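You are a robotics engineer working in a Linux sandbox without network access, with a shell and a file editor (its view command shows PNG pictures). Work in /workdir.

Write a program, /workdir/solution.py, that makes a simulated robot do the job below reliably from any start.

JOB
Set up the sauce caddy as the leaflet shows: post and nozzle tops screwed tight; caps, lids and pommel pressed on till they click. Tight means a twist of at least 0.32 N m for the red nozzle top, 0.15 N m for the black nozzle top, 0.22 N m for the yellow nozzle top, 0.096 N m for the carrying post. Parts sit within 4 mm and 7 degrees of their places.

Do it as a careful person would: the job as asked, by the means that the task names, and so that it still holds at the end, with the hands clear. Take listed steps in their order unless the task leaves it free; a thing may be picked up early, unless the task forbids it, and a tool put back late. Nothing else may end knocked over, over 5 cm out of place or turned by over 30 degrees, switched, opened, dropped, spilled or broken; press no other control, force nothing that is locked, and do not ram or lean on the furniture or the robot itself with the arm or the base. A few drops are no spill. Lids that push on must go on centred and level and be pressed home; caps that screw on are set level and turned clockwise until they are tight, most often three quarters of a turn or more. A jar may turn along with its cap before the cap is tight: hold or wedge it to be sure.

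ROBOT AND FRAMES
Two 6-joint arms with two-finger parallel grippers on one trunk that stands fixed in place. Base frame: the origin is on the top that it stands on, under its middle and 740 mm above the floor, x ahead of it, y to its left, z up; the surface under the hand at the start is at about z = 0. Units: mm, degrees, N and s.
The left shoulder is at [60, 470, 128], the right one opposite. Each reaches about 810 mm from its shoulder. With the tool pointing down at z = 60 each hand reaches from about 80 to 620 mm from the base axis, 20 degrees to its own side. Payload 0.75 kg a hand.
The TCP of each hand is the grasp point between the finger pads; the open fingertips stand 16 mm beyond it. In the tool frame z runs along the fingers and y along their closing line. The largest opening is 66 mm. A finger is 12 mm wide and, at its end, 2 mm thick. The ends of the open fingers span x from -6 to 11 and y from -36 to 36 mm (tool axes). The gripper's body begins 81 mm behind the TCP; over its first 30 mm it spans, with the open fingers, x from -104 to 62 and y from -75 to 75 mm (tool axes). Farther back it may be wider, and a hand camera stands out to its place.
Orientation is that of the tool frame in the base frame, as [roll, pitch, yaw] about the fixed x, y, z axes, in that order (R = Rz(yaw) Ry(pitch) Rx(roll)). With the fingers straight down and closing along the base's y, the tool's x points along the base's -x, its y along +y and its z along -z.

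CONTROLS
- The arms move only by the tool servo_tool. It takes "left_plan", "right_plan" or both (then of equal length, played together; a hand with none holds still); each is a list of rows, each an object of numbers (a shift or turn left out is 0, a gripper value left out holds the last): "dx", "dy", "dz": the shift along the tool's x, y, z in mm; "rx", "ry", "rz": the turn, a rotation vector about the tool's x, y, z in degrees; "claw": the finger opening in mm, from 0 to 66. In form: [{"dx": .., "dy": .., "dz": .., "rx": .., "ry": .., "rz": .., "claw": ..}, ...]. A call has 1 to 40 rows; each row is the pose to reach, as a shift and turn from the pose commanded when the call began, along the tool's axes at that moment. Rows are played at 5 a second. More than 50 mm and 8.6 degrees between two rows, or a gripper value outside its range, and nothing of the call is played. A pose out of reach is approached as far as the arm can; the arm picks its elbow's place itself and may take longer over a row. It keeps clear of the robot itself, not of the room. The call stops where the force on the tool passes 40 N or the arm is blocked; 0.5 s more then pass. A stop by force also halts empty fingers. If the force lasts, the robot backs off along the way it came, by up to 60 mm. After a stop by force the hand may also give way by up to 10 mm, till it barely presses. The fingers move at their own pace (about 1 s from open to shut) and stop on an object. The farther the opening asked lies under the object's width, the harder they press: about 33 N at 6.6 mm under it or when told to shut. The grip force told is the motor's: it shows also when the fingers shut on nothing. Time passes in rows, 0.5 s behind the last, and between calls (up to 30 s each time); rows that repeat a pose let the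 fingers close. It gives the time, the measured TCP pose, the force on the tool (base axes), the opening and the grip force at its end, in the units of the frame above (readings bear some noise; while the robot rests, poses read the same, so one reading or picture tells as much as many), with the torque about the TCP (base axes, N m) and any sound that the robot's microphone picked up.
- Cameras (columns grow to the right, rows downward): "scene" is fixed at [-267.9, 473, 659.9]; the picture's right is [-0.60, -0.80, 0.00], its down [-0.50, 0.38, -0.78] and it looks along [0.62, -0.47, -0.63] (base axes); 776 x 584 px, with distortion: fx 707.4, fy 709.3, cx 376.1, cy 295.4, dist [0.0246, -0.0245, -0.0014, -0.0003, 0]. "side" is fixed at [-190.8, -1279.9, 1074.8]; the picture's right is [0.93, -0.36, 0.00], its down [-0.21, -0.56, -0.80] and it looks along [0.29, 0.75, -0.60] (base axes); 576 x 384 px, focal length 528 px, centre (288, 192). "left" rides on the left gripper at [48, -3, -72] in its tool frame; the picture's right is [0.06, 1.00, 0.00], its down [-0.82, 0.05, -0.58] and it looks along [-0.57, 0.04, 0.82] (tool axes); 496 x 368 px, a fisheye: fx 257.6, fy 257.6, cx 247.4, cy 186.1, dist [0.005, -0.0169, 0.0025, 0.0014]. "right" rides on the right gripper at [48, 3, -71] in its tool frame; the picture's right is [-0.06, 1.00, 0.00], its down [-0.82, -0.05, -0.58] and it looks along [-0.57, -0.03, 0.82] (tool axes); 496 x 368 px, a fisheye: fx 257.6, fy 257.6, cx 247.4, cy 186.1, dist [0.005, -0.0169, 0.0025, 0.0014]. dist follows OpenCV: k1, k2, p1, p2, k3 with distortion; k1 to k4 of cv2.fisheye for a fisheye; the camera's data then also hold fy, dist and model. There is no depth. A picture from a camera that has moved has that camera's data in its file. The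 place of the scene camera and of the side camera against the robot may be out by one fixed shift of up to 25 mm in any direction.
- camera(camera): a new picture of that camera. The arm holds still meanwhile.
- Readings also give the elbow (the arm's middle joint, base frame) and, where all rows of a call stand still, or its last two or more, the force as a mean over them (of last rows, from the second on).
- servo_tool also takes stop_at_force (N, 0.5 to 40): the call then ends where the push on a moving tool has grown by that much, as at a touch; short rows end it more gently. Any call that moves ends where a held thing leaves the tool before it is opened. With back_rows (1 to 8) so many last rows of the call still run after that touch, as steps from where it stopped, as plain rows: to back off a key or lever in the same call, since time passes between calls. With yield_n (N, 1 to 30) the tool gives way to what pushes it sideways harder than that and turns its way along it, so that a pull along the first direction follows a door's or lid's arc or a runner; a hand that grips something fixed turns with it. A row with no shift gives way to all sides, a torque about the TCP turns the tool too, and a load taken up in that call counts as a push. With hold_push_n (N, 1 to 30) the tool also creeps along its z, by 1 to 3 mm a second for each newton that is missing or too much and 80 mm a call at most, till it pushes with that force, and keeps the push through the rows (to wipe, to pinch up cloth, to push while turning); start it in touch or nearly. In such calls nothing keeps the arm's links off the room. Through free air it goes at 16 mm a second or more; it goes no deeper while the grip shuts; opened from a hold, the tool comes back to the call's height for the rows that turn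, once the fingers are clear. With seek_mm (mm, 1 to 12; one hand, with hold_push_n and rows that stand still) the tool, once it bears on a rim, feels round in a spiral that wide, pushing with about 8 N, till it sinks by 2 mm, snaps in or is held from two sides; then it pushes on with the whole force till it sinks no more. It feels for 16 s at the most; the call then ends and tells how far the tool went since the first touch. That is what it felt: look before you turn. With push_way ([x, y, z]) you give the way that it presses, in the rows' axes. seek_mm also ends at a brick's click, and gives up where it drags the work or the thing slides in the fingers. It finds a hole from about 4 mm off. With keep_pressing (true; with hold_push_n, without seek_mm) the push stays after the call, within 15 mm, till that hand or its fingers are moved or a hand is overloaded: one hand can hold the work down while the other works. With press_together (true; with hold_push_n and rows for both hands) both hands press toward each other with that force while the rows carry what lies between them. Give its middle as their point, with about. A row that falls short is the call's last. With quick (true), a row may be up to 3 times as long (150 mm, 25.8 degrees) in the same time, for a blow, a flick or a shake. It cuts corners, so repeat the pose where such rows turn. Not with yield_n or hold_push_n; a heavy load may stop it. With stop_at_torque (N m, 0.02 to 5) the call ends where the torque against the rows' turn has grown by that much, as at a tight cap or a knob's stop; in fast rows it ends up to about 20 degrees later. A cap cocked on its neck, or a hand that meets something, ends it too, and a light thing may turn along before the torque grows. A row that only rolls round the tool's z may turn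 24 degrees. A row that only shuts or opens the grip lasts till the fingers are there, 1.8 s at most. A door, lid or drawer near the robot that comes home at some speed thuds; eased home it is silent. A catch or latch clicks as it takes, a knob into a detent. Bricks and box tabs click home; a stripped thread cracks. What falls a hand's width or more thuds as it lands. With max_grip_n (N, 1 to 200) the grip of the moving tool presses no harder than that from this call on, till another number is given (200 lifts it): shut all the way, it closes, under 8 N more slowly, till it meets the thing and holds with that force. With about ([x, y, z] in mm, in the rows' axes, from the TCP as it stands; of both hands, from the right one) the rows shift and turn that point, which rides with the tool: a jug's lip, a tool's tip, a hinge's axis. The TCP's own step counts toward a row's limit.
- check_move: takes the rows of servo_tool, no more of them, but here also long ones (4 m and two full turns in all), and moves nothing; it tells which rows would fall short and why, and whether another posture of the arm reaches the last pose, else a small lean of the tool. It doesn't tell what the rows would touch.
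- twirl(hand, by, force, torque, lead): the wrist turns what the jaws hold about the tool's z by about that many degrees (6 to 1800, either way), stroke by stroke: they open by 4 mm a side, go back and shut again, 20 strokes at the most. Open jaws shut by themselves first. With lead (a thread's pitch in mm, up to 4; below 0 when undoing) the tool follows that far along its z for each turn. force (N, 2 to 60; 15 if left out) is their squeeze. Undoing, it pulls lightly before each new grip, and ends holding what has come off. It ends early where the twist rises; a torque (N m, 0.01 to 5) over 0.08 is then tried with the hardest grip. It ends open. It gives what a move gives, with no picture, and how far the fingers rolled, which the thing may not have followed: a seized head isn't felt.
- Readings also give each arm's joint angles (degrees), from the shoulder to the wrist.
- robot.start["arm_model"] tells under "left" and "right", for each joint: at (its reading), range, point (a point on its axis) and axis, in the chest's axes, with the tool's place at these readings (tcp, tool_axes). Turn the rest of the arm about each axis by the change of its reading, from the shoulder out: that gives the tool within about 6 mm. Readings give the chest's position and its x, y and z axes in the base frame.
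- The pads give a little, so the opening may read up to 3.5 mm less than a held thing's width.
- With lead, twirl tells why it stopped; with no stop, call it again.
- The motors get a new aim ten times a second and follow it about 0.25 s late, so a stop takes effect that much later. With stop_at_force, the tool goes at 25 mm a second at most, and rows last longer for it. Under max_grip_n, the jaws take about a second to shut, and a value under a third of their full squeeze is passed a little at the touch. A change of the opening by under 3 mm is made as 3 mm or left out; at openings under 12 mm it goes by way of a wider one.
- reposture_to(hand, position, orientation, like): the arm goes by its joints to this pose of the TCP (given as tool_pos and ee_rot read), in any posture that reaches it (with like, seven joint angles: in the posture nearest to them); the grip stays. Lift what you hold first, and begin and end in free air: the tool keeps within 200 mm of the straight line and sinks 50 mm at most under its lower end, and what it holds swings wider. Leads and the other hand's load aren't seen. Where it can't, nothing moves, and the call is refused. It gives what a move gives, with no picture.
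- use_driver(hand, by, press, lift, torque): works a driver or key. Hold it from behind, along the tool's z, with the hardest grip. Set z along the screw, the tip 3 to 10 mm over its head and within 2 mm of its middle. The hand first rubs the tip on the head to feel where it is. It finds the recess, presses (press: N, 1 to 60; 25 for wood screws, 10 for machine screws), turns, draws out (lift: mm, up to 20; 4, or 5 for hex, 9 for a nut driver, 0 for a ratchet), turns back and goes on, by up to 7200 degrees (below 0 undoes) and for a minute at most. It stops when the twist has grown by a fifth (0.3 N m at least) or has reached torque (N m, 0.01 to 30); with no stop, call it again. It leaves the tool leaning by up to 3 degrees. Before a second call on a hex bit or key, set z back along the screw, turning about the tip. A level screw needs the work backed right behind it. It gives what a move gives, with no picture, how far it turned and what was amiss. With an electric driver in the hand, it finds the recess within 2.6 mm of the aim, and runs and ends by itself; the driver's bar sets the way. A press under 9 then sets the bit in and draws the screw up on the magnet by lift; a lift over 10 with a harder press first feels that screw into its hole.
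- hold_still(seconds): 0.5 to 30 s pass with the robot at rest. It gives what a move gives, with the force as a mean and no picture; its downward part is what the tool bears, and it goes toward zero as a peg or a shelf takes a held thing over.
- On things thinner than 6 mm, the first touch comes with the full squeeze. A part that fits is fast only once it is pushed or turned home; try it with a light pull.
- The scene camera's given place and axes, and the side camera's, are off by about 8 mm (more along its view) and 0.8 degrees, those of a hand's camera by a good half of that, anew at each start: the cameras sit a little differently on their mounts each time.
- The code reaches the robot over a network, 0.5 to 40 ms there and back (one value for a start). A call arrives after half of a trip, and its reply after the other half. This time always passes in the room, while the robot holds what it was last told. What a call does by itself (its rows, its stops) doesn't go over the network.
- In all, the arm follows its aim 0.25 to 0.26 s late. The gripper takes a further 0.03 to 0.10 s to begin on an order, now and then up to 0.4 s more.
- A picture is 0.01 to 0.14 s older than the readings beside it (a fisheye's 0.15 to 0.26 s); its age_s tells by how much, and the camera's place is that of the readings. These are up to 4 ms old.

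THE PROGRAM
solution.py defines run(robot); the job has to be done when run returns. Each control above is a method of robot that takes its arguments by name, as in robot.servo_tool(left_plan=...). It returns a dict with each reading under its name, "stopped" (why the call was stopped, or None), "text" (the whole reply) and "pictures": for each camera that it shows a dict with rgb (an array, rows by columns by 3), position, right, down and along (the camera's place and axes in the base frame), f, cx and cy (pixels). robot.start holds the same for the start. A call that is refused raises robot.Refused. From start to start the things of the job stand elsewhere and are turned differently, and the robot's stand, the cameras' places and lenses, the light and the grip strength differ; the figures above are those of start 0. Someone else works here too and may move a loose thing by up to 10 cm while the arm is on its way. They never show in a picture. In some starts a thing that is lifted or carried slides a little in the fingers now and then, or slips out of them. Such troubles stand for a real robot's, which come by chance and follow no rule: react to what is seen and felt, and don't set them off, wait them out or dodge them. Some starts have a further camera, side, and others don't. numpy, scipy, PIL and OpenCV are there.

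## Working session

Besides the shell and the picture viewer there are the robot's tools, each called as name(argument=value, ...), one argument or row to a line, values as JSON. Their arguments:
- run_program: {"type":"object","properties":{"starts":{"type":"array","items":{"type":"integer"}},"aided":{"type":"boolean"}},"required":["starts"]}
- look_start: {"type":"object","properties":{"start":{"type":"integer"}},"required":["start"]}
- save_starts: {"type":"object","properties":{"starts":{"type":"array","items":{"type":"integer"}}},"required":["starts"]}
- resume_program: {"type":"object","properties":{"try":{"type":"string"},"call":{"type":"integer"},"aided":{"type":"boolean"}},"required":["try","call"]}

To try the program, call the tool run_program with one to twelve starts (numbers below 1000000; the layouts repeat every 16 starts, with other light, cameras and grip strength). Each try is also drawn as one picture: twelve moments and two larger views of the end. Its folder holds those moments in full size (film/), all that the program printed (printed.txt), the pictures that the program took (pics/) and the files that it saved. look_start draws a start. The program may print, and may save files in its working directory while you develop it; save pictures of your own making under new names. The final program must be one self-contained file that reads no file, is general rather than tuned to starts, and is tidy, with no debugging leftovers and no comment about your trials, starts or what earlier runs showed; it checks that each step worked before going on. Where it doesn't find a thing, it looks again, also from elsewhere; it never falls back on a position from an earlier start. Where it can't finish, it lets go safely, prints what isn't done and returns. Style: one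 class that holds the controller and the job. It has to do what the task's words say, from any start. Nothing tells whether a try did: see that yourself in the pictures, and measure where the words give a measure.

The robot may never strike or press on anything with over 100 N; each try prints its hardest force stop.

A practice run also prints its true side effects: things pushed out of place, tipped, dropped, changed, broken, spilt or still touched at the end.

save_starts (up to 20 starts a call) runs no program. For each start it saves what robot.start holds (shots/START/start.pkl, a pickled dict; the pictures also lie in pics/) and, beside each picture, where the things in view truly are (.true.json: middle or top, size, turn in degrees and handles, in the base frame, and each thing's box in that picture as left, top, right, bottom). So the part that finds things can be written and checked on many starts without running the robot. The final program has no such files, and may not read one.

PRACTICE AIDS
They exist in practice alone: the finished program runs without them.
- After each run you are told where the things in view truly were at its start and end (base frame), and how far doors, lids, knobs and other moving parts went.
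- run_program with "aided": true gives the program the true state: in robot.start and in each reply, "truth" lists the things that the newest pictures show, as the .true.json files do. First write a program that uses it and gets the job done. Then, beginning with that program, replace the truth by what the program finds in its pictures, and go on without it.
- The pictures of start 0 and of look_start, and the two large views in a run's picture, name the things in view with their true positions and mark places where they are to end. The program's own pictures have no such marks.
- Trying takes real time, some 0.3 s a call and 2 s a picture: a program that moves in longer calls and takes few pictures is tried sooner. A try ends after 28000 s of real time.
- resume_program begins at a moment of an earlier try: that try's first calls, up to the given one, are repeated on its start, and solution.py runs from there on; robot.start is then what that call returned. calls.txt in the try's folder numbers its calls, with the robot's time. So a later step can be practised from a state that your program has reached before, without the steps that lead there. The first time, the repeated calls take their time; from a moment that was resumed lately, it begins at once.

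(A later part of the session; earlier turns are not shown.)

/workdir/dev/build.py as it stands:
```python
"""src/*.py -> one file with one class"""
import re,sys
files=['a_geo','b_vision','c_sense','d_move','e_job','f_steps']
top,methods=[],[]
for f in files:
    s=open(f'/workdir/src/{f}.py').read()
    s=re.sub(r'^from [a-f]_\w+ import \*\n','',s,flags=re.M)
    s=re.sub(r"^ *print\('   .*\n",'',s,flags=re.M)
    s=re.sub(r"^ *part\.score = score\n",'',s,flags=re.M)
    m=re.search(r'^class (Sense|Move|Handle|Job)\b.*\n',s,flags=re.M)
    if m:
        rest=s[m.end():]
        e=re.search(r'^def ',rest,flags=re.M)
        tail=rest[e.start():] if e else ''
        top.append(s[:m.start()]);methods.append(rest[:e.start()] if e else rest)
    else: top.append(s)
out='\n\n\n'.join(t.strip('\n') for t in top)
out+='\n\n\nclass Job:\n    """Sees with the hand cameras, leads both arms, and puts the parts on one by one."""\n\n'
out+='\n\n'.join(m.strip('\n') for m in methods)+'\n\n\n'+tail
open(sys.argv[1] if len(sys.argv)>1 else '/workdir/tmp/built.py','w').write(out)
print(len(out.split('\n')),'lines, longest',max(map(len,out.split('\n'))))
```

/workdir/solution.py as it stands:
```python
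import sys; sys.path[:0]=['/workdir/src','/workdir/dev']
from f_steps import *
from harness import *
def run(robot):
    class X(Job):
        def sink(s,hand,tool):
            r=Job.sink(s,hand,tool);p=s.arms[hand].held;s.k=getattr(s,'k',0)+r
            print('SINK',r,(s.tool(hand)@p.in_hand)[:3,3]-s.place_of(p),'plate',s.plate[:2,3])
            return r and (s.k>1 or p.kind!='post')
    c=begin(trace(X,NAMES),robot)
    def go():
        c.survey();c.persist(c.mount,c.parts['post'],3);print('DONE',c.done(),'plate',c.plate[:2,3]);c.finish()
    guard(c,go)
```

run_program(
  starts=[73,74,75,76,77,78,79,38,34,66],
  aided=true,
)

```text
start 73: the program ran to its end; ended at 165 s after 97 calls; force stops 0; side effects: none; picture: runs/050_start73/film.png
truly, at the start (base frame, mm): red squeeze bottle middle [408.0, 342.0, 66.0], turned 178.0 degrees; black squeeze bottle middle [434.0, 444.0, 57.0], turned -15.0 degrees; yellow squeeze bottle middle [89.0, 269.0, 57.0], turned 154.0 degrees; green relish pot middle [407.0, -225.0, 31.0], turned -90.0 degrees; relish spoon middle [427.0, 110.0, 60.0], turned -90.0 degrees; orange relish pot middle [227.0, -225.0, 31.0], turned -90.0 degrees; relish spoon middle [427.0, 60.0, 60.0], turned -90.0 degrees; blue relish pot middle [323.0, -244.0, 31.0], turned 83.0 degrees; relish spoon middle [427.0, 10.0, 60.0], turned -90.0 degrees; red nozzle top middle [401.0, 205.0, 31.0], turned -17.0 degrees; red tip cap middle [146.0, 223.0, 7.0], turned -85.0 degrees; black nozzle top middle [224.0, 286.0, 31.0], turned -91.0 degrees; black tip cap middle [323.0, 411.0, 7.0], turned -5.0 degrees; yellow nozzle top middle [329.0, 221.0, 31.0], turned -97.0 degrees; yellow tip cap middle [453.0, 178.0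, 16.0], turned 174.0 degrees; green pot lid middle [225.0, -313.0, 15.0], turned 52.0 degrees
truly, at the end (base frame, mm): red squeeze bottle middle [408.0, 342.0, 66.0], turned 178.0 degrees; black squeeze bottle middle [434.0, 444.0, 57.0], turned -15.0 degrees; yellow squeeze bottle middle [89.0, 269.0, 57.0], turned 154.0 degrees; green relish pot middle [407.0, -225.0, 31.0], turned -90.0 degrees; relish spoon middle [427.0, 110.0, 60.0], turned -90.0 degrees; orange relish pot middle [227.0, -225.0, 31.0], turned -90.0 degrees; relish spoon middle [427.0, 60.0, 60.0], turned -90.0 degrees; blue relish pot middle [323.0, -244.0, 31.0], turned 83.0 degrees; relish spoon middle [427.0, 10.0, 60.0], turned -90.0 degrees; red nozzle top middle [401.0, 205.0, 31.0], turned -17.0 degrees; red tip cap middle [146.0, 223.0, 7.0], turned -85.0 degrees; black nozzle top middle [224.0, 286.0, 31.0], turned -91.0 degrees; black tip cap middle [323.0, 411.0, 7.0], turned -5.0 degrees; yellow nozzle top middle [329.0, 221.0, 31.0], turned -97.0 degrees; yellow tip cap middle [453.0, 176.0, 16.0], turned -96.0 degrees; green pot lid middle [225.0, -313.0, 15.0], turned 52.0 degrees

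start 74: the program ran to its end; ended at 173 s after 104 calls; force stops 0; side effects: none; picture: runs/050_start74/film.png
truly, at the start (base frame, mm): red squeeze bottle middle [476.0, 393.0, 57.0], turned -156.0 degrees; black squeeze bottle middle [431.0, 245.0, 66.0], turned -123.0 degrees; yellow squeeze bottle middle [141.0, 250.0, 57.0], turned 120.0 degrees; green relish pot middle [393.0, -280.0, 31.0], turned -7.0 degrees; relish spoon middle [427.0, 60.0, 60.0], turned -90.0 degrees; orange relish pot middle [227.0, -275.0, 31.0], turned -90.0 degrees; relish spoon middle [427.0, 10.0, 60.0], turned -90.0 degrees; blue relish pot middle [317.0, -275.0, 31.0], turned -90.0 degrees; relish spoon middle [427.0, -40.0, 60.0], turned -90.0 degrees; red nozzle top middle [345.0, 288.0, 31.0], turned -80.0 degrees; red tip cap middle [143.0, 49.0, 7.0], turned 19.0 degrees; black nozzle top middle [227.0, 218.0, 31.0], turned -90.0 degrees; black tip cap middle [315.0, 373.0, 7.0], turned 158.0 degrees; yellow nozzle top middle [317.0, 218.0, 31.0], turned -90.0 degrees; yellow tip cap middle [391.0, 172.0, 16.0], turned -68.0 degrees; green pot lid middle [227.0, -392.0, 15.0], turned -22.0 degrees
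truly, at the end (base frame, mm): red squeeze bottle middle [476.0, 393.0, 57.0], turned -156.0 degrees; black squeeze bottle middle [431.0, 245.0, 66.0], turned -123.0 degrees; yellow squeeze bottle middle [141.0, 250.0, 57.0], turned 120.0 degrees; green relish pot middle [393.0, -280.0, 31.0], turned -7.0 degrees; relish spoon middle [427.0, 60.0, 60.0], turned -90.0 degrees; orange relish pot middle [227.0, -275.0, 31.0], turned -90.0 degrees; relish spoon middle [427.0, 10.0, 60.0], turned -90.0 degrees; blue relish pot middle [317.0, -275.0, 31.0], turned -90.0 degrees; relish spoon middle [427.0, -40.0, 60.0], turned -90.0 degrees; red nozzle top middle [345.0, 288.0, 31.0], turned -80.0 degrees; red tip cap middle [143.0, 49.0, 7.0], turned 19.0 degrees; black nozzle top middle [227.0, 218.0, 31.0], turned -90.0 degrees; black tip cap middle [315.0, 373.0, 7.0], turned 158.0 degrees; yellow nozzle top middle [317.0, 218.0, 31.0], turned -90.0 degrees; yellow tip cap middle [389.0, 171.0, 16.0], turned -156.0 degrees; green pot lid middle [227.0, -392.0, 15.0], turned -22.0 degrees

start 75: the program ran to its end; ended at 188 s after 118 calls; force stops 0; side effects: none; picture: runs/050_start75/film.png
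truly, at the start (base frame, mm): red squeeze bottle middle [368.0, 385.0, 66.0], turned -143.0 degrees; black squeeze bottle middle [471.0, 478.0, 57.0], turned 119.0 degrees; yellow squeeze bottle middle [100.0, 318.0, 57.0], turned 86.0 degrees; green relish pot middle [412.0, -148.0, 31.0], turned -79.0 degrees; relish spoon middle [427.0, 160.0, 60.0], turned -90.0 degrees; orange relish pot middle [227.0, -175.0, 31.0], turned -90.0 degrees; relish spoon middle [427.0, 110.0, 60.0], turned -90.0 degrees; blue relish pot middle [317.0, -175.0, 31.0], turned -90.0 degrees; relish spoon middle [427.0, 60.0, 60.0], turned -90.0 degrees; red nozzle top middle [407.0, 318.0, 31.0], turned -90.0 degrees; red tip cap middle [205.0, 271.0, 16.0], turned 56.0 degrees; black nozzle top middle [256.0, 393.0, 31.0], turned -68.0 degrees; black tip cap middle [432.0, 379.0, 16.0], turned -70.0 degrees; yellow nozzle top middle [317.0, 318.0, 31.0], turned -90.0 degrees; yellow tip cap middle [333.0, 249.0, 16.0], turned -164.0 degrees; green pot lid middle [45.0, -314.0, 6.0], turned -86.0 degrees
truly, at the end (base frame, mm): red squeeze bottle middle [368.0, 385.0, 66.0], turned -143.0 degrees; black squeeze bottle middle [471.0, 478.0, 57.0], turned 119.0 degrees; yellow squeeze bottle middle [100.0, 318.0, 57.0], turned 86.0 degrees; green relish pot middle [412.0, -148.0, 31.0], turned -79.0 degrees; relish spoon middle [427.0, 160.0, 60.0], turned -90.0 degrees; orange relish pot middle [227.0, -175.0, 31.0], turned -90.0 degrees; relish spoon middle [427.0, 110.0, 60.0], turned -90.0 degrees; blue relish pot middle [317.0, -175.0, 31.0], turned -90.0 degrees; relish spoon middle [427.0, 60.0, 60.0], turned -90.0 degrees; red nozzle top middle [407.0, 318.0, 31.0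], turned -90.0 degrees; red tip cap middle [204.0, 272.0, 16.0], turned 144.0 degrees; black nozzle top middle [256.0, 393.0, 31.0], turned -68.0 degrees; black tip cap middle [430.0, 378.0, 16.0], turned -158.0 degrees; yellow nozzle top middle [317.0, 318.0, 31.0], turned -90.0 degrees; yellow tip cap middle [332.0, 252.0, 16.0], turned 107.0 degrees; green pot lid middle [45.0, -314.0, 6.0], turned -86.0 degrees

start 76: the program ran to its end; ended at 187 s after 128 calls; force stops 0; side effects: none; picture: runs/050_start76/film.png
truly, at the start (base frame, mm): red squeeze bottle middle [520.0, 445.0, 57.0], turned -170.0 degrees; black squeeze bottle middle [436.0, 441.0, 57.0], turned 146.0 degrees; yellow squeeze bottle middle [165.0, 248.0, 57.0], turned -111.0 degrees; green relish pot middle [457.0, -225.0, 31.0], turned -90.0 degrees; relish spoon middle [477.0, 110.0, 60.0], turned -90.0 degrees; orange relish pot middle [277.0, -225.0, 31.0], turned -90.0 degrees; relish spoon middle [477.0, 60.0, 60.0], turned -90.0 degrees; blue relish pot middle [367.0, -225.0, 31.0], turned -90.0 degrees; relish spoon middle [477.0, 10.0, 60.0], turned -90.0 degrees; red nozzle top middle [371.0, 324.0, 31.0], turned 97.0 degrees; red tip cap middle [203.0, 192.0, 7.0], turned 80.0 degrees; black nozzle top middle [167.0, 357.0, 22.0], turned -174.0 degrees; black tip cap middle [410.0, 190.0, 16.0], turned 5.0 degrees; yellow nozzle top middle [390.0, 264.0, 31.0], turned -3.0 degrees; yellow tip cap middle [365.0, 424.0, 7.0], turned 75.0 degrees; green pot lid middle [122.0, -330.0, 6.0], turned 32.0 degrees
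truly, at the end (base frame, mm): red squeeze bottle middle [520.0, 445.0, 57.0], turned -170.0 degrees; black squeeze bottle middle [436.0, 441.0, 57.0], turned 146.0 degrees; yellow squeeze bottle middle [165.0, 248.0, 57.0], turned -111.0 degrees; green relish pot middle [457.0, -225.0, 31.0], turned -90.0 degrees; relish spoon middle [477.0, 110.0, 60.0], turned -90.0 degrees; orange relish pot middle [277.0, -225.0, 31.0], turned -90.0 degrees; relish spoon middle [477.0, 60.0, 60.0], turned -90.0 degrees; blue relish pot middle [367.0, -225.0, 31.0], turned -90.0 degrees; relish spoon middle [477.0, 10.0, 60.0], turned -90.0 degrees; red nozzle top middle [371.0, 324.0, 31.0], turned 97.0 degrees; red tip cap middle [203.0, 192.0, 7.0], turned 80.0 degrees; black nozzle top middle [167.0, 357.0, 22.0], turned -174.0 degrees; black tip cap middle [410.0, 192.0, 16.0], turned 95.0 degrees; yellow nozzle top middle [390.0, 264.0, 31.0], turned -3.0 degrees; yellow tip cap middle [365.0, 424.0, 7.0], turned 75.0 degrees; green pot lid middle [122.0, -330.0, 6.0], turned 32.0 degrees

start 77: the program ran to its end; ended at 174 s after 109 calls; force stops 0; side effects: none; picture: runs/050_start77/film.png
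truly, at the start (base frame, mm): red squeeze bottle middle [422.0, 294.0, 66.0], turned -103.0 degrees; black squeeze bottle middle [375.0, 409.0, 57.0], turned 0.0 degrees; yellow squeeze bottle middle [100.0, 335.0, 57.0], turned 103.0 degrees; green relish pot middle [451.0, -307.0, 31.0], turned 15.0 degrees; relish spoon middle [441.0, 46.0, 60.0], turned -90.0 degrees; orange relish pot middle [241.0, -289.0, 31.0], turned -90.0 degrees; relish spoon middle [441.0, -4.0, 60.0], turned -90.0 degrees; blue relish pot middle [363.0, -283.0, 31.0], turned -58.0 degrees; relish spoon middle [441.0, -54.0, 60.0], turned -90.0 degrees; red nozzle top middle [393.0, 223.0, 31.0], turned 71.0 degrees; red tip cap middle [273.0, 124.0, 16.0], turned -71.0 degrees; black nozzle top middle [256.0, 231.0, 31.0], turned 156.0 degrees; black tip cap middle [479.0, 363.0, 7.0], turned -78.0 degrees; yellow nozzle top middle [331.0, 204.0, 31.0], turned -90.0 degrees; yellow tip cap middle [415.0, 81.0, 16.0], turned 93.0 degrees; green pot lid middle [241.0, -389.0, 15.0], turned -90.0 degrees
truly, at the end (base frame, mm): red squeeze bottle middle [422.0, 294.0, 66.0], turned -103.0 degrees; black squeeze bottle middle [375.0, 409.0, 57.0], turned 0.0 degrees; yellow squeeze bottle middle [100.0, 335.0, 57.0], turned 103.0 degrees; green relish pot middle [451.0, -307.0, 31.0], turned 15.0 degrees; relish spoon middle [441.0, 46.0, 60.0], turned -90.0 degrees; orange relish pot middle [241.0, -289.0, 31.0], turned -90.0 degrees; relish spoon middle [441.0, -4.0, 60.0], turned -90.0 degrees; blue relish pot middle [363.0, -283.0, 31.0], turned -58.0 degrees; relish spoon middle [441.0, -54.0, 60.0], turned -90.0 degrees; red nozzle top middle [393.0, 223.0, 31.0], turned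 71.0 degrees; red tip cap middle [271.0, 123.0, 16.0], turned -160.0 degrees; black nozzle top middle [256.0, 231.0, 31.0], turned 156.0 degrees; black tip cap middle [479.0, 363.0, 7.0], turned -78.0 degrees; yellow nozzle top middle [331.0, 204.0, 31.0], turned -90.0 degrees; yellow tip cap middle [413.0, 81.0, 16.0], turned -179.0 degrees; green pot lid middle [241.0, -389.0, 15.0], turned -90.0 degrees

start 78: the program ran to its end; ended at 179 s after 113 calls; force stops 0; side effects: none; picture: runs/050_start78/film.png
truly, at the start (base frame, mm): red squeeze bottle middle [414.0, 217.0, 66.0], turned 127.0 degrees; black squeeze bottle middle [453.0, 428.0, 57.0], turned 37.0 degrees; yellow squeeze bottle middle [232.0, 272.0, 66.0], turned -94.0 degrees; green relish pot middle [437.0, -223.0, 31.0], turned 125.0 degrees; relish spoon middle [427.0, 110.0, 60.0], turned -90.0 degrees; orange relish pot middle [215.0, -291.0, 31.0], turned 82.0 degrees; relish spoon middle [427.0, 60.0, 60.0], turned -90.0 degrees; blue relish pot middle [351.0, -234.0, 31.0], turned -152.0 degrees; relish spoon middle [427.0, 10.0, 60.0], turned -90.0 degrees; red nozzle top middle [428.0, 338.0, 31.0], turned -129.0 degrees; red tip cap middle [193.0, 216.0, 16.0], turned 105.0 degrees; black nozzle top middle [60.0, 296.0, 22.0], turned -117.0 degrees; black tip cap middle [326.0, 443.0, 7.0], turned -121.0 degrees; yellow nozzle top middle [317.0, 268.0, 31.0], turned -90.0 degrees; yellow tip cap middle [341.0, 179.0, 16.0], turned 53.0 degrees; green pot lid middle [257.0, -453.0, 6.0], turned -77.0 degrees
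truly, at the end (base frame, mm): red squeeze bottle middle [414.0, 217.0, 66.0], turned 127.0 degrees; black squeeze bottle middle [453.0, 428.0, 57.0], turned 37.0 degrees; yellow squeeze bottle middle [232.0, 272.0, 66.0], turned -94.0 degrees; green relish pot middle [437.0, -223.0, 31.0], turned 125.0 degrees; relish spoon middle [427.0, 110.0, 60.0], turned -90.0 degrees; orange relish pot middle [215.0, -291.0, 31.0], turned 82.0 degrees; relish spoon middle [427.0, 60.0, 60.0], turned -90.0 degrees; blue relish pot middle [351.0, -234.0, 31.0], turned -152.0 degrees; relish spoon middle [427.0, 10.0, 60.0], turned -90.0 degrees; red nozzle top middle [428.0, 338.0, 31.0], turned -129.0 degrees; red tip cap middle [191.0, 215.0, 16.0], turned -167.0 degrees; black nozzle top middle [60.0, 296.0, 22.0], turned -117.0 degrees; black tip cap middle [326.0, 443.0, 7.0], turned -121.0 degrees; yellow nozzle top middle [317.0, 268.0, 31.0], turned -90.0 degrees; yellow tip cap middle [340.0, 180.0, 16.0], turned 141.0 degrees; green pot lid middle [257.0, -453.0, 6.0], turned -77.0 degrees

start 79: the program ran to its end; ended at 183 s after 107 calls; force stops 0; side effects: none; picture: runs/050_start79/film.png
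truly, at the start (base frame, mm): red squeeze bottle middle [388.0, 270.0, 66.0], turned 125.0 degrees; black squeeze bottle middle [264.0, 439.0, 57.0], turned 99.0 degrees; yellow squeeze bottle middle [182.0, 295.0, 66.0], turned 161.0 degrees; green relish pot middle [357.0, -225.0, 31.0], turned -90.0 degrees; relish spoon middle [377.0, 110.0, 60.0], turned -90.0 degrees; orange relish pot middle [162.0, -226.0, 31.0], turned -109.0 degrees; relish spoon middle [377.0, 60.0, 60.0], turned -90.0 degrees; blue relish pot middle [285.0, -203.0, 31.0], turned -36.0 degrees; relish spoon middle [377.0, 10.0, 60.0], turned -90.0 degrees; red nozzle top middle [364.0, 358.0, 31.0], turned -95.0 degrees; red tip cap middle [172.0, 220.0, 16.0], turned 126.0 degrees; black nozzle top middle [93.0, 335.0, 22.0], turned -147.0 degrees; black tip cap middle [335.0, 143.0, 16.0], turned 40.0 degrees; yellow nozzle top middle [272.0, 242.0, 31.0], turned -33.0 degrees; yellow tip cap middle [369.0, 156.0, 16.0], turned 171.0 degrees; green pot lid middle [177.0, -325.0, 15.0], turned -90.0 degrees
truly, at the end (base frame, mm): red squeeze bottle middle [388.0, 270.0, 66.0], turned 125.0 degrees; black squeeze bottle middle [264.0, 439.0, 57.0], turned 99.0 degrees; yellow squeeze bottle middle [182.0, 295.0, 66.0], turned 161.0 degrees; green relish pot middle [357.0, -225.0, 31.0], turned -90.0 degrees; relish spoon middle [377.0, 110.0, 60.0], turned -90.0 degrees; orange relish pot middle [162.0, -226.0, 31.0], turned -109.0 degrees; relish spoon middle [377.0, 60.0, 60.0], turned -90.0 degrees; blue relish pot middle [285.0, -203.0, 31.0], turned -36.0 degrees; relish spoon middle [377.0, 10.0, 60.0], turned -90.0 degrees; red nozzle top middle [364.0, 358.0, 31.0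], turned -95.0 degrees; red tip cap middle [171.0, 219.0, 16.0], turned -145.0 degrees; black nozzle top middle [93.0, 335.0, 22.0], turned -147.0 degrees; black tip cap middle [333.0, 144.0, 16.0], turned 129.0 degrees; yellow nozzle top middle [272.0, 242.0, 31.0], turned -33.0 degrees; yellow tip cap middle [369.0, 154.0, 16.0], turned -99.0 degrees; green pot lid middle [177.0, -325.0, 15.0], turned -90.0 degrees

start 38: the program ran to its end; ended at 180 s after 110 calls; force stops 0; side effects: none; picture: runs/050_start38/film.png
truly, at the start (base frame, mm): red squeeze bottle middle [464.0, 210.0, 66.0], turned -161.0 degrees; black squeeze bottle middle [443.0, 389.0, 57.0], turned 23.0 degrees; yellow squeeze bottle middle [168.0, 360.0, 57.0], turned -119.0 degrees; green relish pot middle [449.0, -280.0, 31.0], turned 158.0 degrees; relish spoon middle [477.0, 60.0, 60.0], turned -90.0 degrees; orange relish pot middle [277.0, -275.0, 31.0], turned -90.0 degrees; relish spoon middle [477.0, 10.0, 60.0], turned -90.0 degrees; blue relish pot middle [367.0, -275.0, 31.0], turned -90.0 degrees; relish spoon middle [477.0, -40.0, 60.0], turned -90.0 degrees; red nozzle top middle [455.0, 285.0, 31.0], turned -124.0 degrees; red tip cap middle [247.0, 138.0, 16.0], turned 36.0 degrees; black nozzle top middle [265.0, 373.0, 22.0], turned 116.0 degrees; black tip cap middle [436.0, 18.0, 16.0], turned -103.0 degrees; yellow nozzle top middle [390.0, 235.0, 31.0], turned -96.0 degrees; yellow tip cap middle [482.0, 113.0, 16.0], turned 134.0 degrees; green pot lid middle [198.0, -424.0, 6.0], turned -3.0 degrees
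truly, at the end (base frame, mm): red squeeze bottle middle [464.0, 210.0, 66.0], turned -161.0 degrees; black squeeze bottle middle [443.0, 389.0, 57.0], turned 23.0 degrees; yellow squeeze bottle middle [168.0, 360.0, 57.0], turned -119.0 degrees; green relish pot middle [449.0, -280.0, 31.0], turned 158.0 degrees; relish spoon middle [477.0, 60.0, 60.0], turned -90.0 degrees; orange relish pot middle [277.0, -275.0, 31.0], turned -90.0 degrees; relish spoon middle [477.0, 10.0, 60.0], turned -90.0 degrees; blue relish pot middle [367.0, -275.0, 31.0], turned -90.0 degrees; relish spoon middle [477.0, -40.0, 60.0], turned -90.0 degrees; red nozzle top middle [455.0, 285.0, 31.0], turned -124.0 degrees; red tip cap middle [247.0, 138.0, 16.0], turned 36.0 degrees; black nozzle top middle [265.0, 373.0, 22.0], turned 116.0 degrees; black tip cap middle [436.0, 18.0, 16.0], turned -103.0 degrees; yellow nozzle top middle [390.0, 235.0, 31.0], turned -96.0 degrees; yellow tip cap middle [482.0, 113.0, 16.0], turned 134.0 degrees; green pot lid middle [198.0, -424.0, 6.0], turned -3.0 degrees

start 34: the program ran to its end; ended at 199 s after 134 calls; force stops 0; side effects: none; picture: runs/050_start34/film.png
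truly, at the start (base frame, mm): red squeeze bottle middle [317.0, 295.0, 66.0], turned -90.0 degrees; black squeeze bottle middle [407.0, 295.0, 66.0], turned -90.0 degrees; yellow squeeze bottle middle [227.0, 295.0, 66.0], turned -90.0 degrees; green relish pot middle [407.0, -275.0, 31.0], turned -90.0 degrees; relish spoon middle [427.0, 60.0, 60.0], turned -90.0 degrees; orange relish pot middle [206.0, -275.0, 31.0], turned -29.0 degrees; relish spoon middle [427.0, 10.0, 60.0], turned -90.0 degrees; blue relish pot middle [307.0, -279.0, 31.0], turned 85.0 degrees; relish spoon middle [427.0, -40.0, 60.0], turned -90.0 degrees; red nozzle top middle [471.0, 391.0, 22.0], turned -168.0 degrees; red tip cap middle [135.0, 124.0, 7.0], turned -67.0 degrees; black nozzle top middle [17.0, 196.0, 22.0], turned 119.0 degrees; black tip cap middle [337.0, 237.0, 16.0], turned -51.0 degrees; yellow nozzle top middle [391.0, 146.0, 31.0], turned -31.0 degrees; yellow tip cap middle [355.0, 365.0, 7.0], turned 19.0 degrees; green pot lid middle [269.0, -470.0, 6.0], turned -6.0 degrees
truly, at the end (base frame, mm): red squeeze bottle middle [317.0, 295.0, 66.0], turned -90.0 degrees; black squeeze bottle middle [407.0, 295.0, 66.0], turned -90.0 degrees; yellow squeeze bottle middle [227.0, 295.0, 66.0], turned -90.0 degrees; green relish pot middle [407.0, -275.0, 31.0], turned -90.0 degrees; relish spoon middle [427.0, 60.0, 60.0], turned -90.0 degrees; orange relish pot middle [206.0, -275.0, 31.0], turned -29.0 degrees; relish spoon middle [427.0, 10.0, 60.0], turned -90.0 degrees; blue relish pot middle [307.0, -279.0, 31.0], turned 85.0 degrees; relish spoon middle [427.0, -40.0, 60.0], turned -90.0 degrees; red nozzle top middle [471.0, 391.0, 22.0], turned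 -168.0 degrees; red tip cap middle [135.0, 124.0, 7.0], turned -67.0 degrees; black nozzle top middle [17.0, 196.0, 22.0], turned 119.0 degrees; black tip cap middle [335.0, 236.0, 16.0], turned -139.0 degrees; yellow nozzle top middle [391.0, 146.0, 31.0], turned -31.0 degrees; yellow tip cap middle [355.0, 365.0, 7.0], turned 19.0 degrees; green pot lid middle [269.0, -470.0, 6.0], turned -6.0 degrees

start 66: the program ran to its end; ended at 179 s after 106 calls; force stops 0; side effects: none; picture: runs/050_start66/film.png
truly, at the start (base frame, mm): red squeeze bottle middle [317.0, 295.0, 66.0], turned -90.0 degrees; black squeeze bottle middle [407.0, 295.0, 66.0], turned -90.0 degrees; yellow squeeze bottle middle [227.0, 295.0, 66.0], turned -90.0 degrees; green relish pot middle [407.0, -275.0, 31.0], turned -90.0 degrees; relish spoon middle [427.0, 60.0, 60.0], turned -90.0 degrees; orange relish pot middle [206.0, -275.0, 31.0], turned -29.0 degrees; relish spoon middle [427.0, 10.0, 60.0], turned -90.0 degrees; blue relish pot middle [307.0, -279.0, 31.0], turned 85.0 degrees; relish spoon middle [427.0, -40.0, 60.0], turned -90.0 degrees; red nozzle top middle [470.0, 391.0, 22.0], turned -168.0 degrees; red tip cap middle [135.0, 124.0, 7.0], turned -67.0 degrees; black nozzle top middle [17.0, 196.0, 22.0], turned 119.0 degrees; black tip cap middle [336.0, 237.0, 16.0], turned -51.0 degrees; yellow nozzle top middle [391.0, 146.0, 31.0], turned -31.0 degrees; yellow tip cap middle [355.0, 365.0, 7.0], turned 19.0 degrees; green pot lid middle [269.0, -470.0, 6.0], turned -6.0 degrees
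truly, at the end (base frame, mm): red squeeze bottle middle [317.0, 295.0, 66.0], turned -90.0 degrees; black squeeze bottle middle [407.0, 295.0, 66.0], turned -90.0 degrees; yellow squeeze bottle middle [227.0, 295.0, 66.0], turned -90.0 degrees; green relish pot middle [407.0, -275.0, 31.0], turned -90.0 degrees; relish spoon middle [427.0, 60.0, 60.0], turned -90.0 degrees; orange relish pot middle [206.0, -275.0, 31.0], turned -29.0 degrees; relish spoon middle [427.0, 10.0, 60.0], turned -90.0 degrees; blue relish pot middle [307.0, -279.0, 31.0], turned 85.0 degrees; relish spoon middle [427.0, -40.0, 60.0], turned -90.0 degrees; red nozzle top middle [470.0, 391.0, 22.0], turned -168.0 degrees; red tip cap middle [135.0, 124.0, 7.0], turned -67.0 degrees; black nozzle top middle [17.0, 196.0, 22.0], turned 119.0 degrees; black tip cap middle [335.0, 236.0, 16.0], turned -139.0 degrees; yellow nozzle top middle [391.0, 146.0, 31.0], turned -31.0 degrees; yellow tip cap middle [355.0, 365.0, 7.0], turned 19.0 degrees; green pot lid middle [269.0, -470.0, 6.0], turned -6.0 degrees
```

```bash
cd /workdir && export OMP_NUM_THREADS=1 OPENBLAS_NUM_THREADS=1 && python dev/build.py /workdir/solution.py && python dev/names.py solution.py; for f in runs/050_*/out.txt; do echo "== ${f:5:12}"; grep -E "entered|SINK|does not|DONE|Trace|Error" $f | sed -E 's/.*entered.*\[([^]]*)\]$/E[\1]/' | tr -s ' ' | tr '\n' ' ' | cut -c1-520; echo; done; diff tmp/solution_048.py solution.py
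```

```text
2087 lines, longest 116
missing attrs set() | unused methods {'finish'} | unused globals set()
== 050_start34/
E[0.7 0.8 4.6] SINK True [-0.3 0.2 1.3] plate [ 0. -0.] E[ 0.1 -0.5 11.8] E[ 2.2 3. 14.6] E[ 2.2 1.4 14.5] E[ 3.1 -1.6 4.6] SINK True [-0.5 0.4 4.3] plate [-2.3 -6.6] DONE ['post'] plate [-2.3 -6.6] 

== 050_start38/
E[ 0.1 -1.3 3.7] SINK True [ 0.1 -1.3 2.8] plate [-0.5 0. ] E[ 0.2 -1.7 2.2] SINK True [ 0.1 -0.7 3.1] plate [-3.7 -5.4] DONE ['post'] plate [-3.7 -5.4] 

== 050_start66/
E[1.9 1.3 4.3] SINK True [ 0.3 -0.2 0.2] plate [0.4 0.6] E[0.4 0. 5.1] SINK True [ 0.7 -0.2 0.4] plate [-3.4 -5.9] DONE ['post'] plate [-3.4 -5.9] 

== 050_start73/
E[-0.6 -0. 3.4] SINK True [-0.3 -0.3 2.6] plate [ 0.1 -0. ] E[-0.2 1.1 5.3] SINK True [0.2 0. 1.3] plate [-2.5 -4.7] DONE ['post'] plate [-2.5 -4.7] 

== 050_start74/
E[0.5 0.5 3.7] SINK True [-0.4 0. 2.5] plate [-0.1 0.7] E[ 0.3 -0.8 3.5] SINK True [-0.2 -0. 3.7] plate [-3.4 -3.5] DONE ['post'] plate [-3.4 -3.5] 

== 050_start75/
E[0.2 0.4 2.7] SINK True [-0.3 0.1 2.1] plate [-0.2 -0.2] E[ 1.1 1.3 11.2] E[0.9 1.6 4.2] SINK True [-0.5 -0.8 2.2] plate [-4. -7.5] DONE ['post'] plate [-4. -7.5] 

== 050_start76/
E[0.5 0.2 3.7] SINK True [-0.1 0.1 2.1] plate [ 0. -0.1] E[-0.6 0.1 6.5] SINK True [ 0.2 -0.7 2.2] plate [-2.5 -4.1] DONE ['post'] plate [-2.5 -4.1] 

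== 050_start77/
E[ 0.1 -0.4 2.5] SINK True [ 0. -0.5 1.1] plate [0. 0.2] E[0.1 0.5 3.9] SINK True [-0.4 -0.2 3.4] plate [-2.3 -3.2] DONE ['post'] plate [-2.3 -3.2] 

== 050_start78/
E[0. 1. 5.5] SINK True [-0.5 -0. 3.4] plate [0.1 0.4] E[-0. 0.4 5.7] SINK True [-0.7 -0.9 6.1] plate [-2.6 -4.7] DONE ['post'] plate [-2.6 -4.7] 

== 050_start79/
E[-0.5 -0. 1.6] SINK True [ 0.4 -0.4 1.3] plate [-0.1 0.3] E[ 0.9 -1. 4.8] SINK True [-0.4 0. 4.3] plate [-1.7 -3.5] DONE ['post'] plate [-1.7 -3.5] 

538c538,541
<     """For poses of the post, by how much the picture's brightness changes across the edge of its foot."""
---
>     """For poses of the post, by how much the picture's brightness changes across the edge of its foot.
> 
>     Close over the plate that edge is faint, so there the seam above it counts as well.
>     """
540,541c543,546
<     beyond, on = (sample(light, project(view, carry(frames, k * edge)), True).mean(1) for k in (1.12, 0.88))
<     return abs(beyond - on)
---
>     heights = np.array([0, 18] if frames[0, 2, 3] < PLATE_TOP + 12 else [0])[:, None, None]
>     beyond, on = (sample(light, project(view, carry(frames[:, None], k * edge + heights * EZ)), True)
>                   for k in (1.12, 0.88))
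>     return abs(beyond - on).mean(2).sum(1)
714c719
< ENTRY = {'post': ((16, 8, 3), 8, 2.5), 'bottle': ((33, 20), 23, 2.0), 'nozzle': ((17, 5.5), 8.5, 1.2),
---
> ENTRY = {'post': ((16, 8, 3), 8, 2.5), 'bottle': ((33, 18), 23, 2.0), 'nozzle': ((17, 5.5), 8.5, 1.2),
737c742
<         self.plate, self.clicked = np.eye(4), False
---
>         self.plate, self.plate_touched, self.clicked = np.eye(4), False, False
866c871
<         if self.parts['post'].placed:
---
>         if self.plate_touched:
1766c1771
<             miss = self.lower(hand, tool, stages)
---
>             miss, self.plate_touched = self.lower(hand, tool, stages), True
1800c1805
<         return miss[2] < ENTRY[part.kind][1] * (1 if part.kind == 'nozzle' else 0.7)
---
>         return miss[2] < ENTRY[part.kind][1] * (1 if part.name in TIGHT else 0.7)
```

```bash
cd /workdir && cp solution.py tmp/solution_051.py && rm -rf tmp/src_051 && cp -r src tmp/src_051
```

```text
(no output)
```

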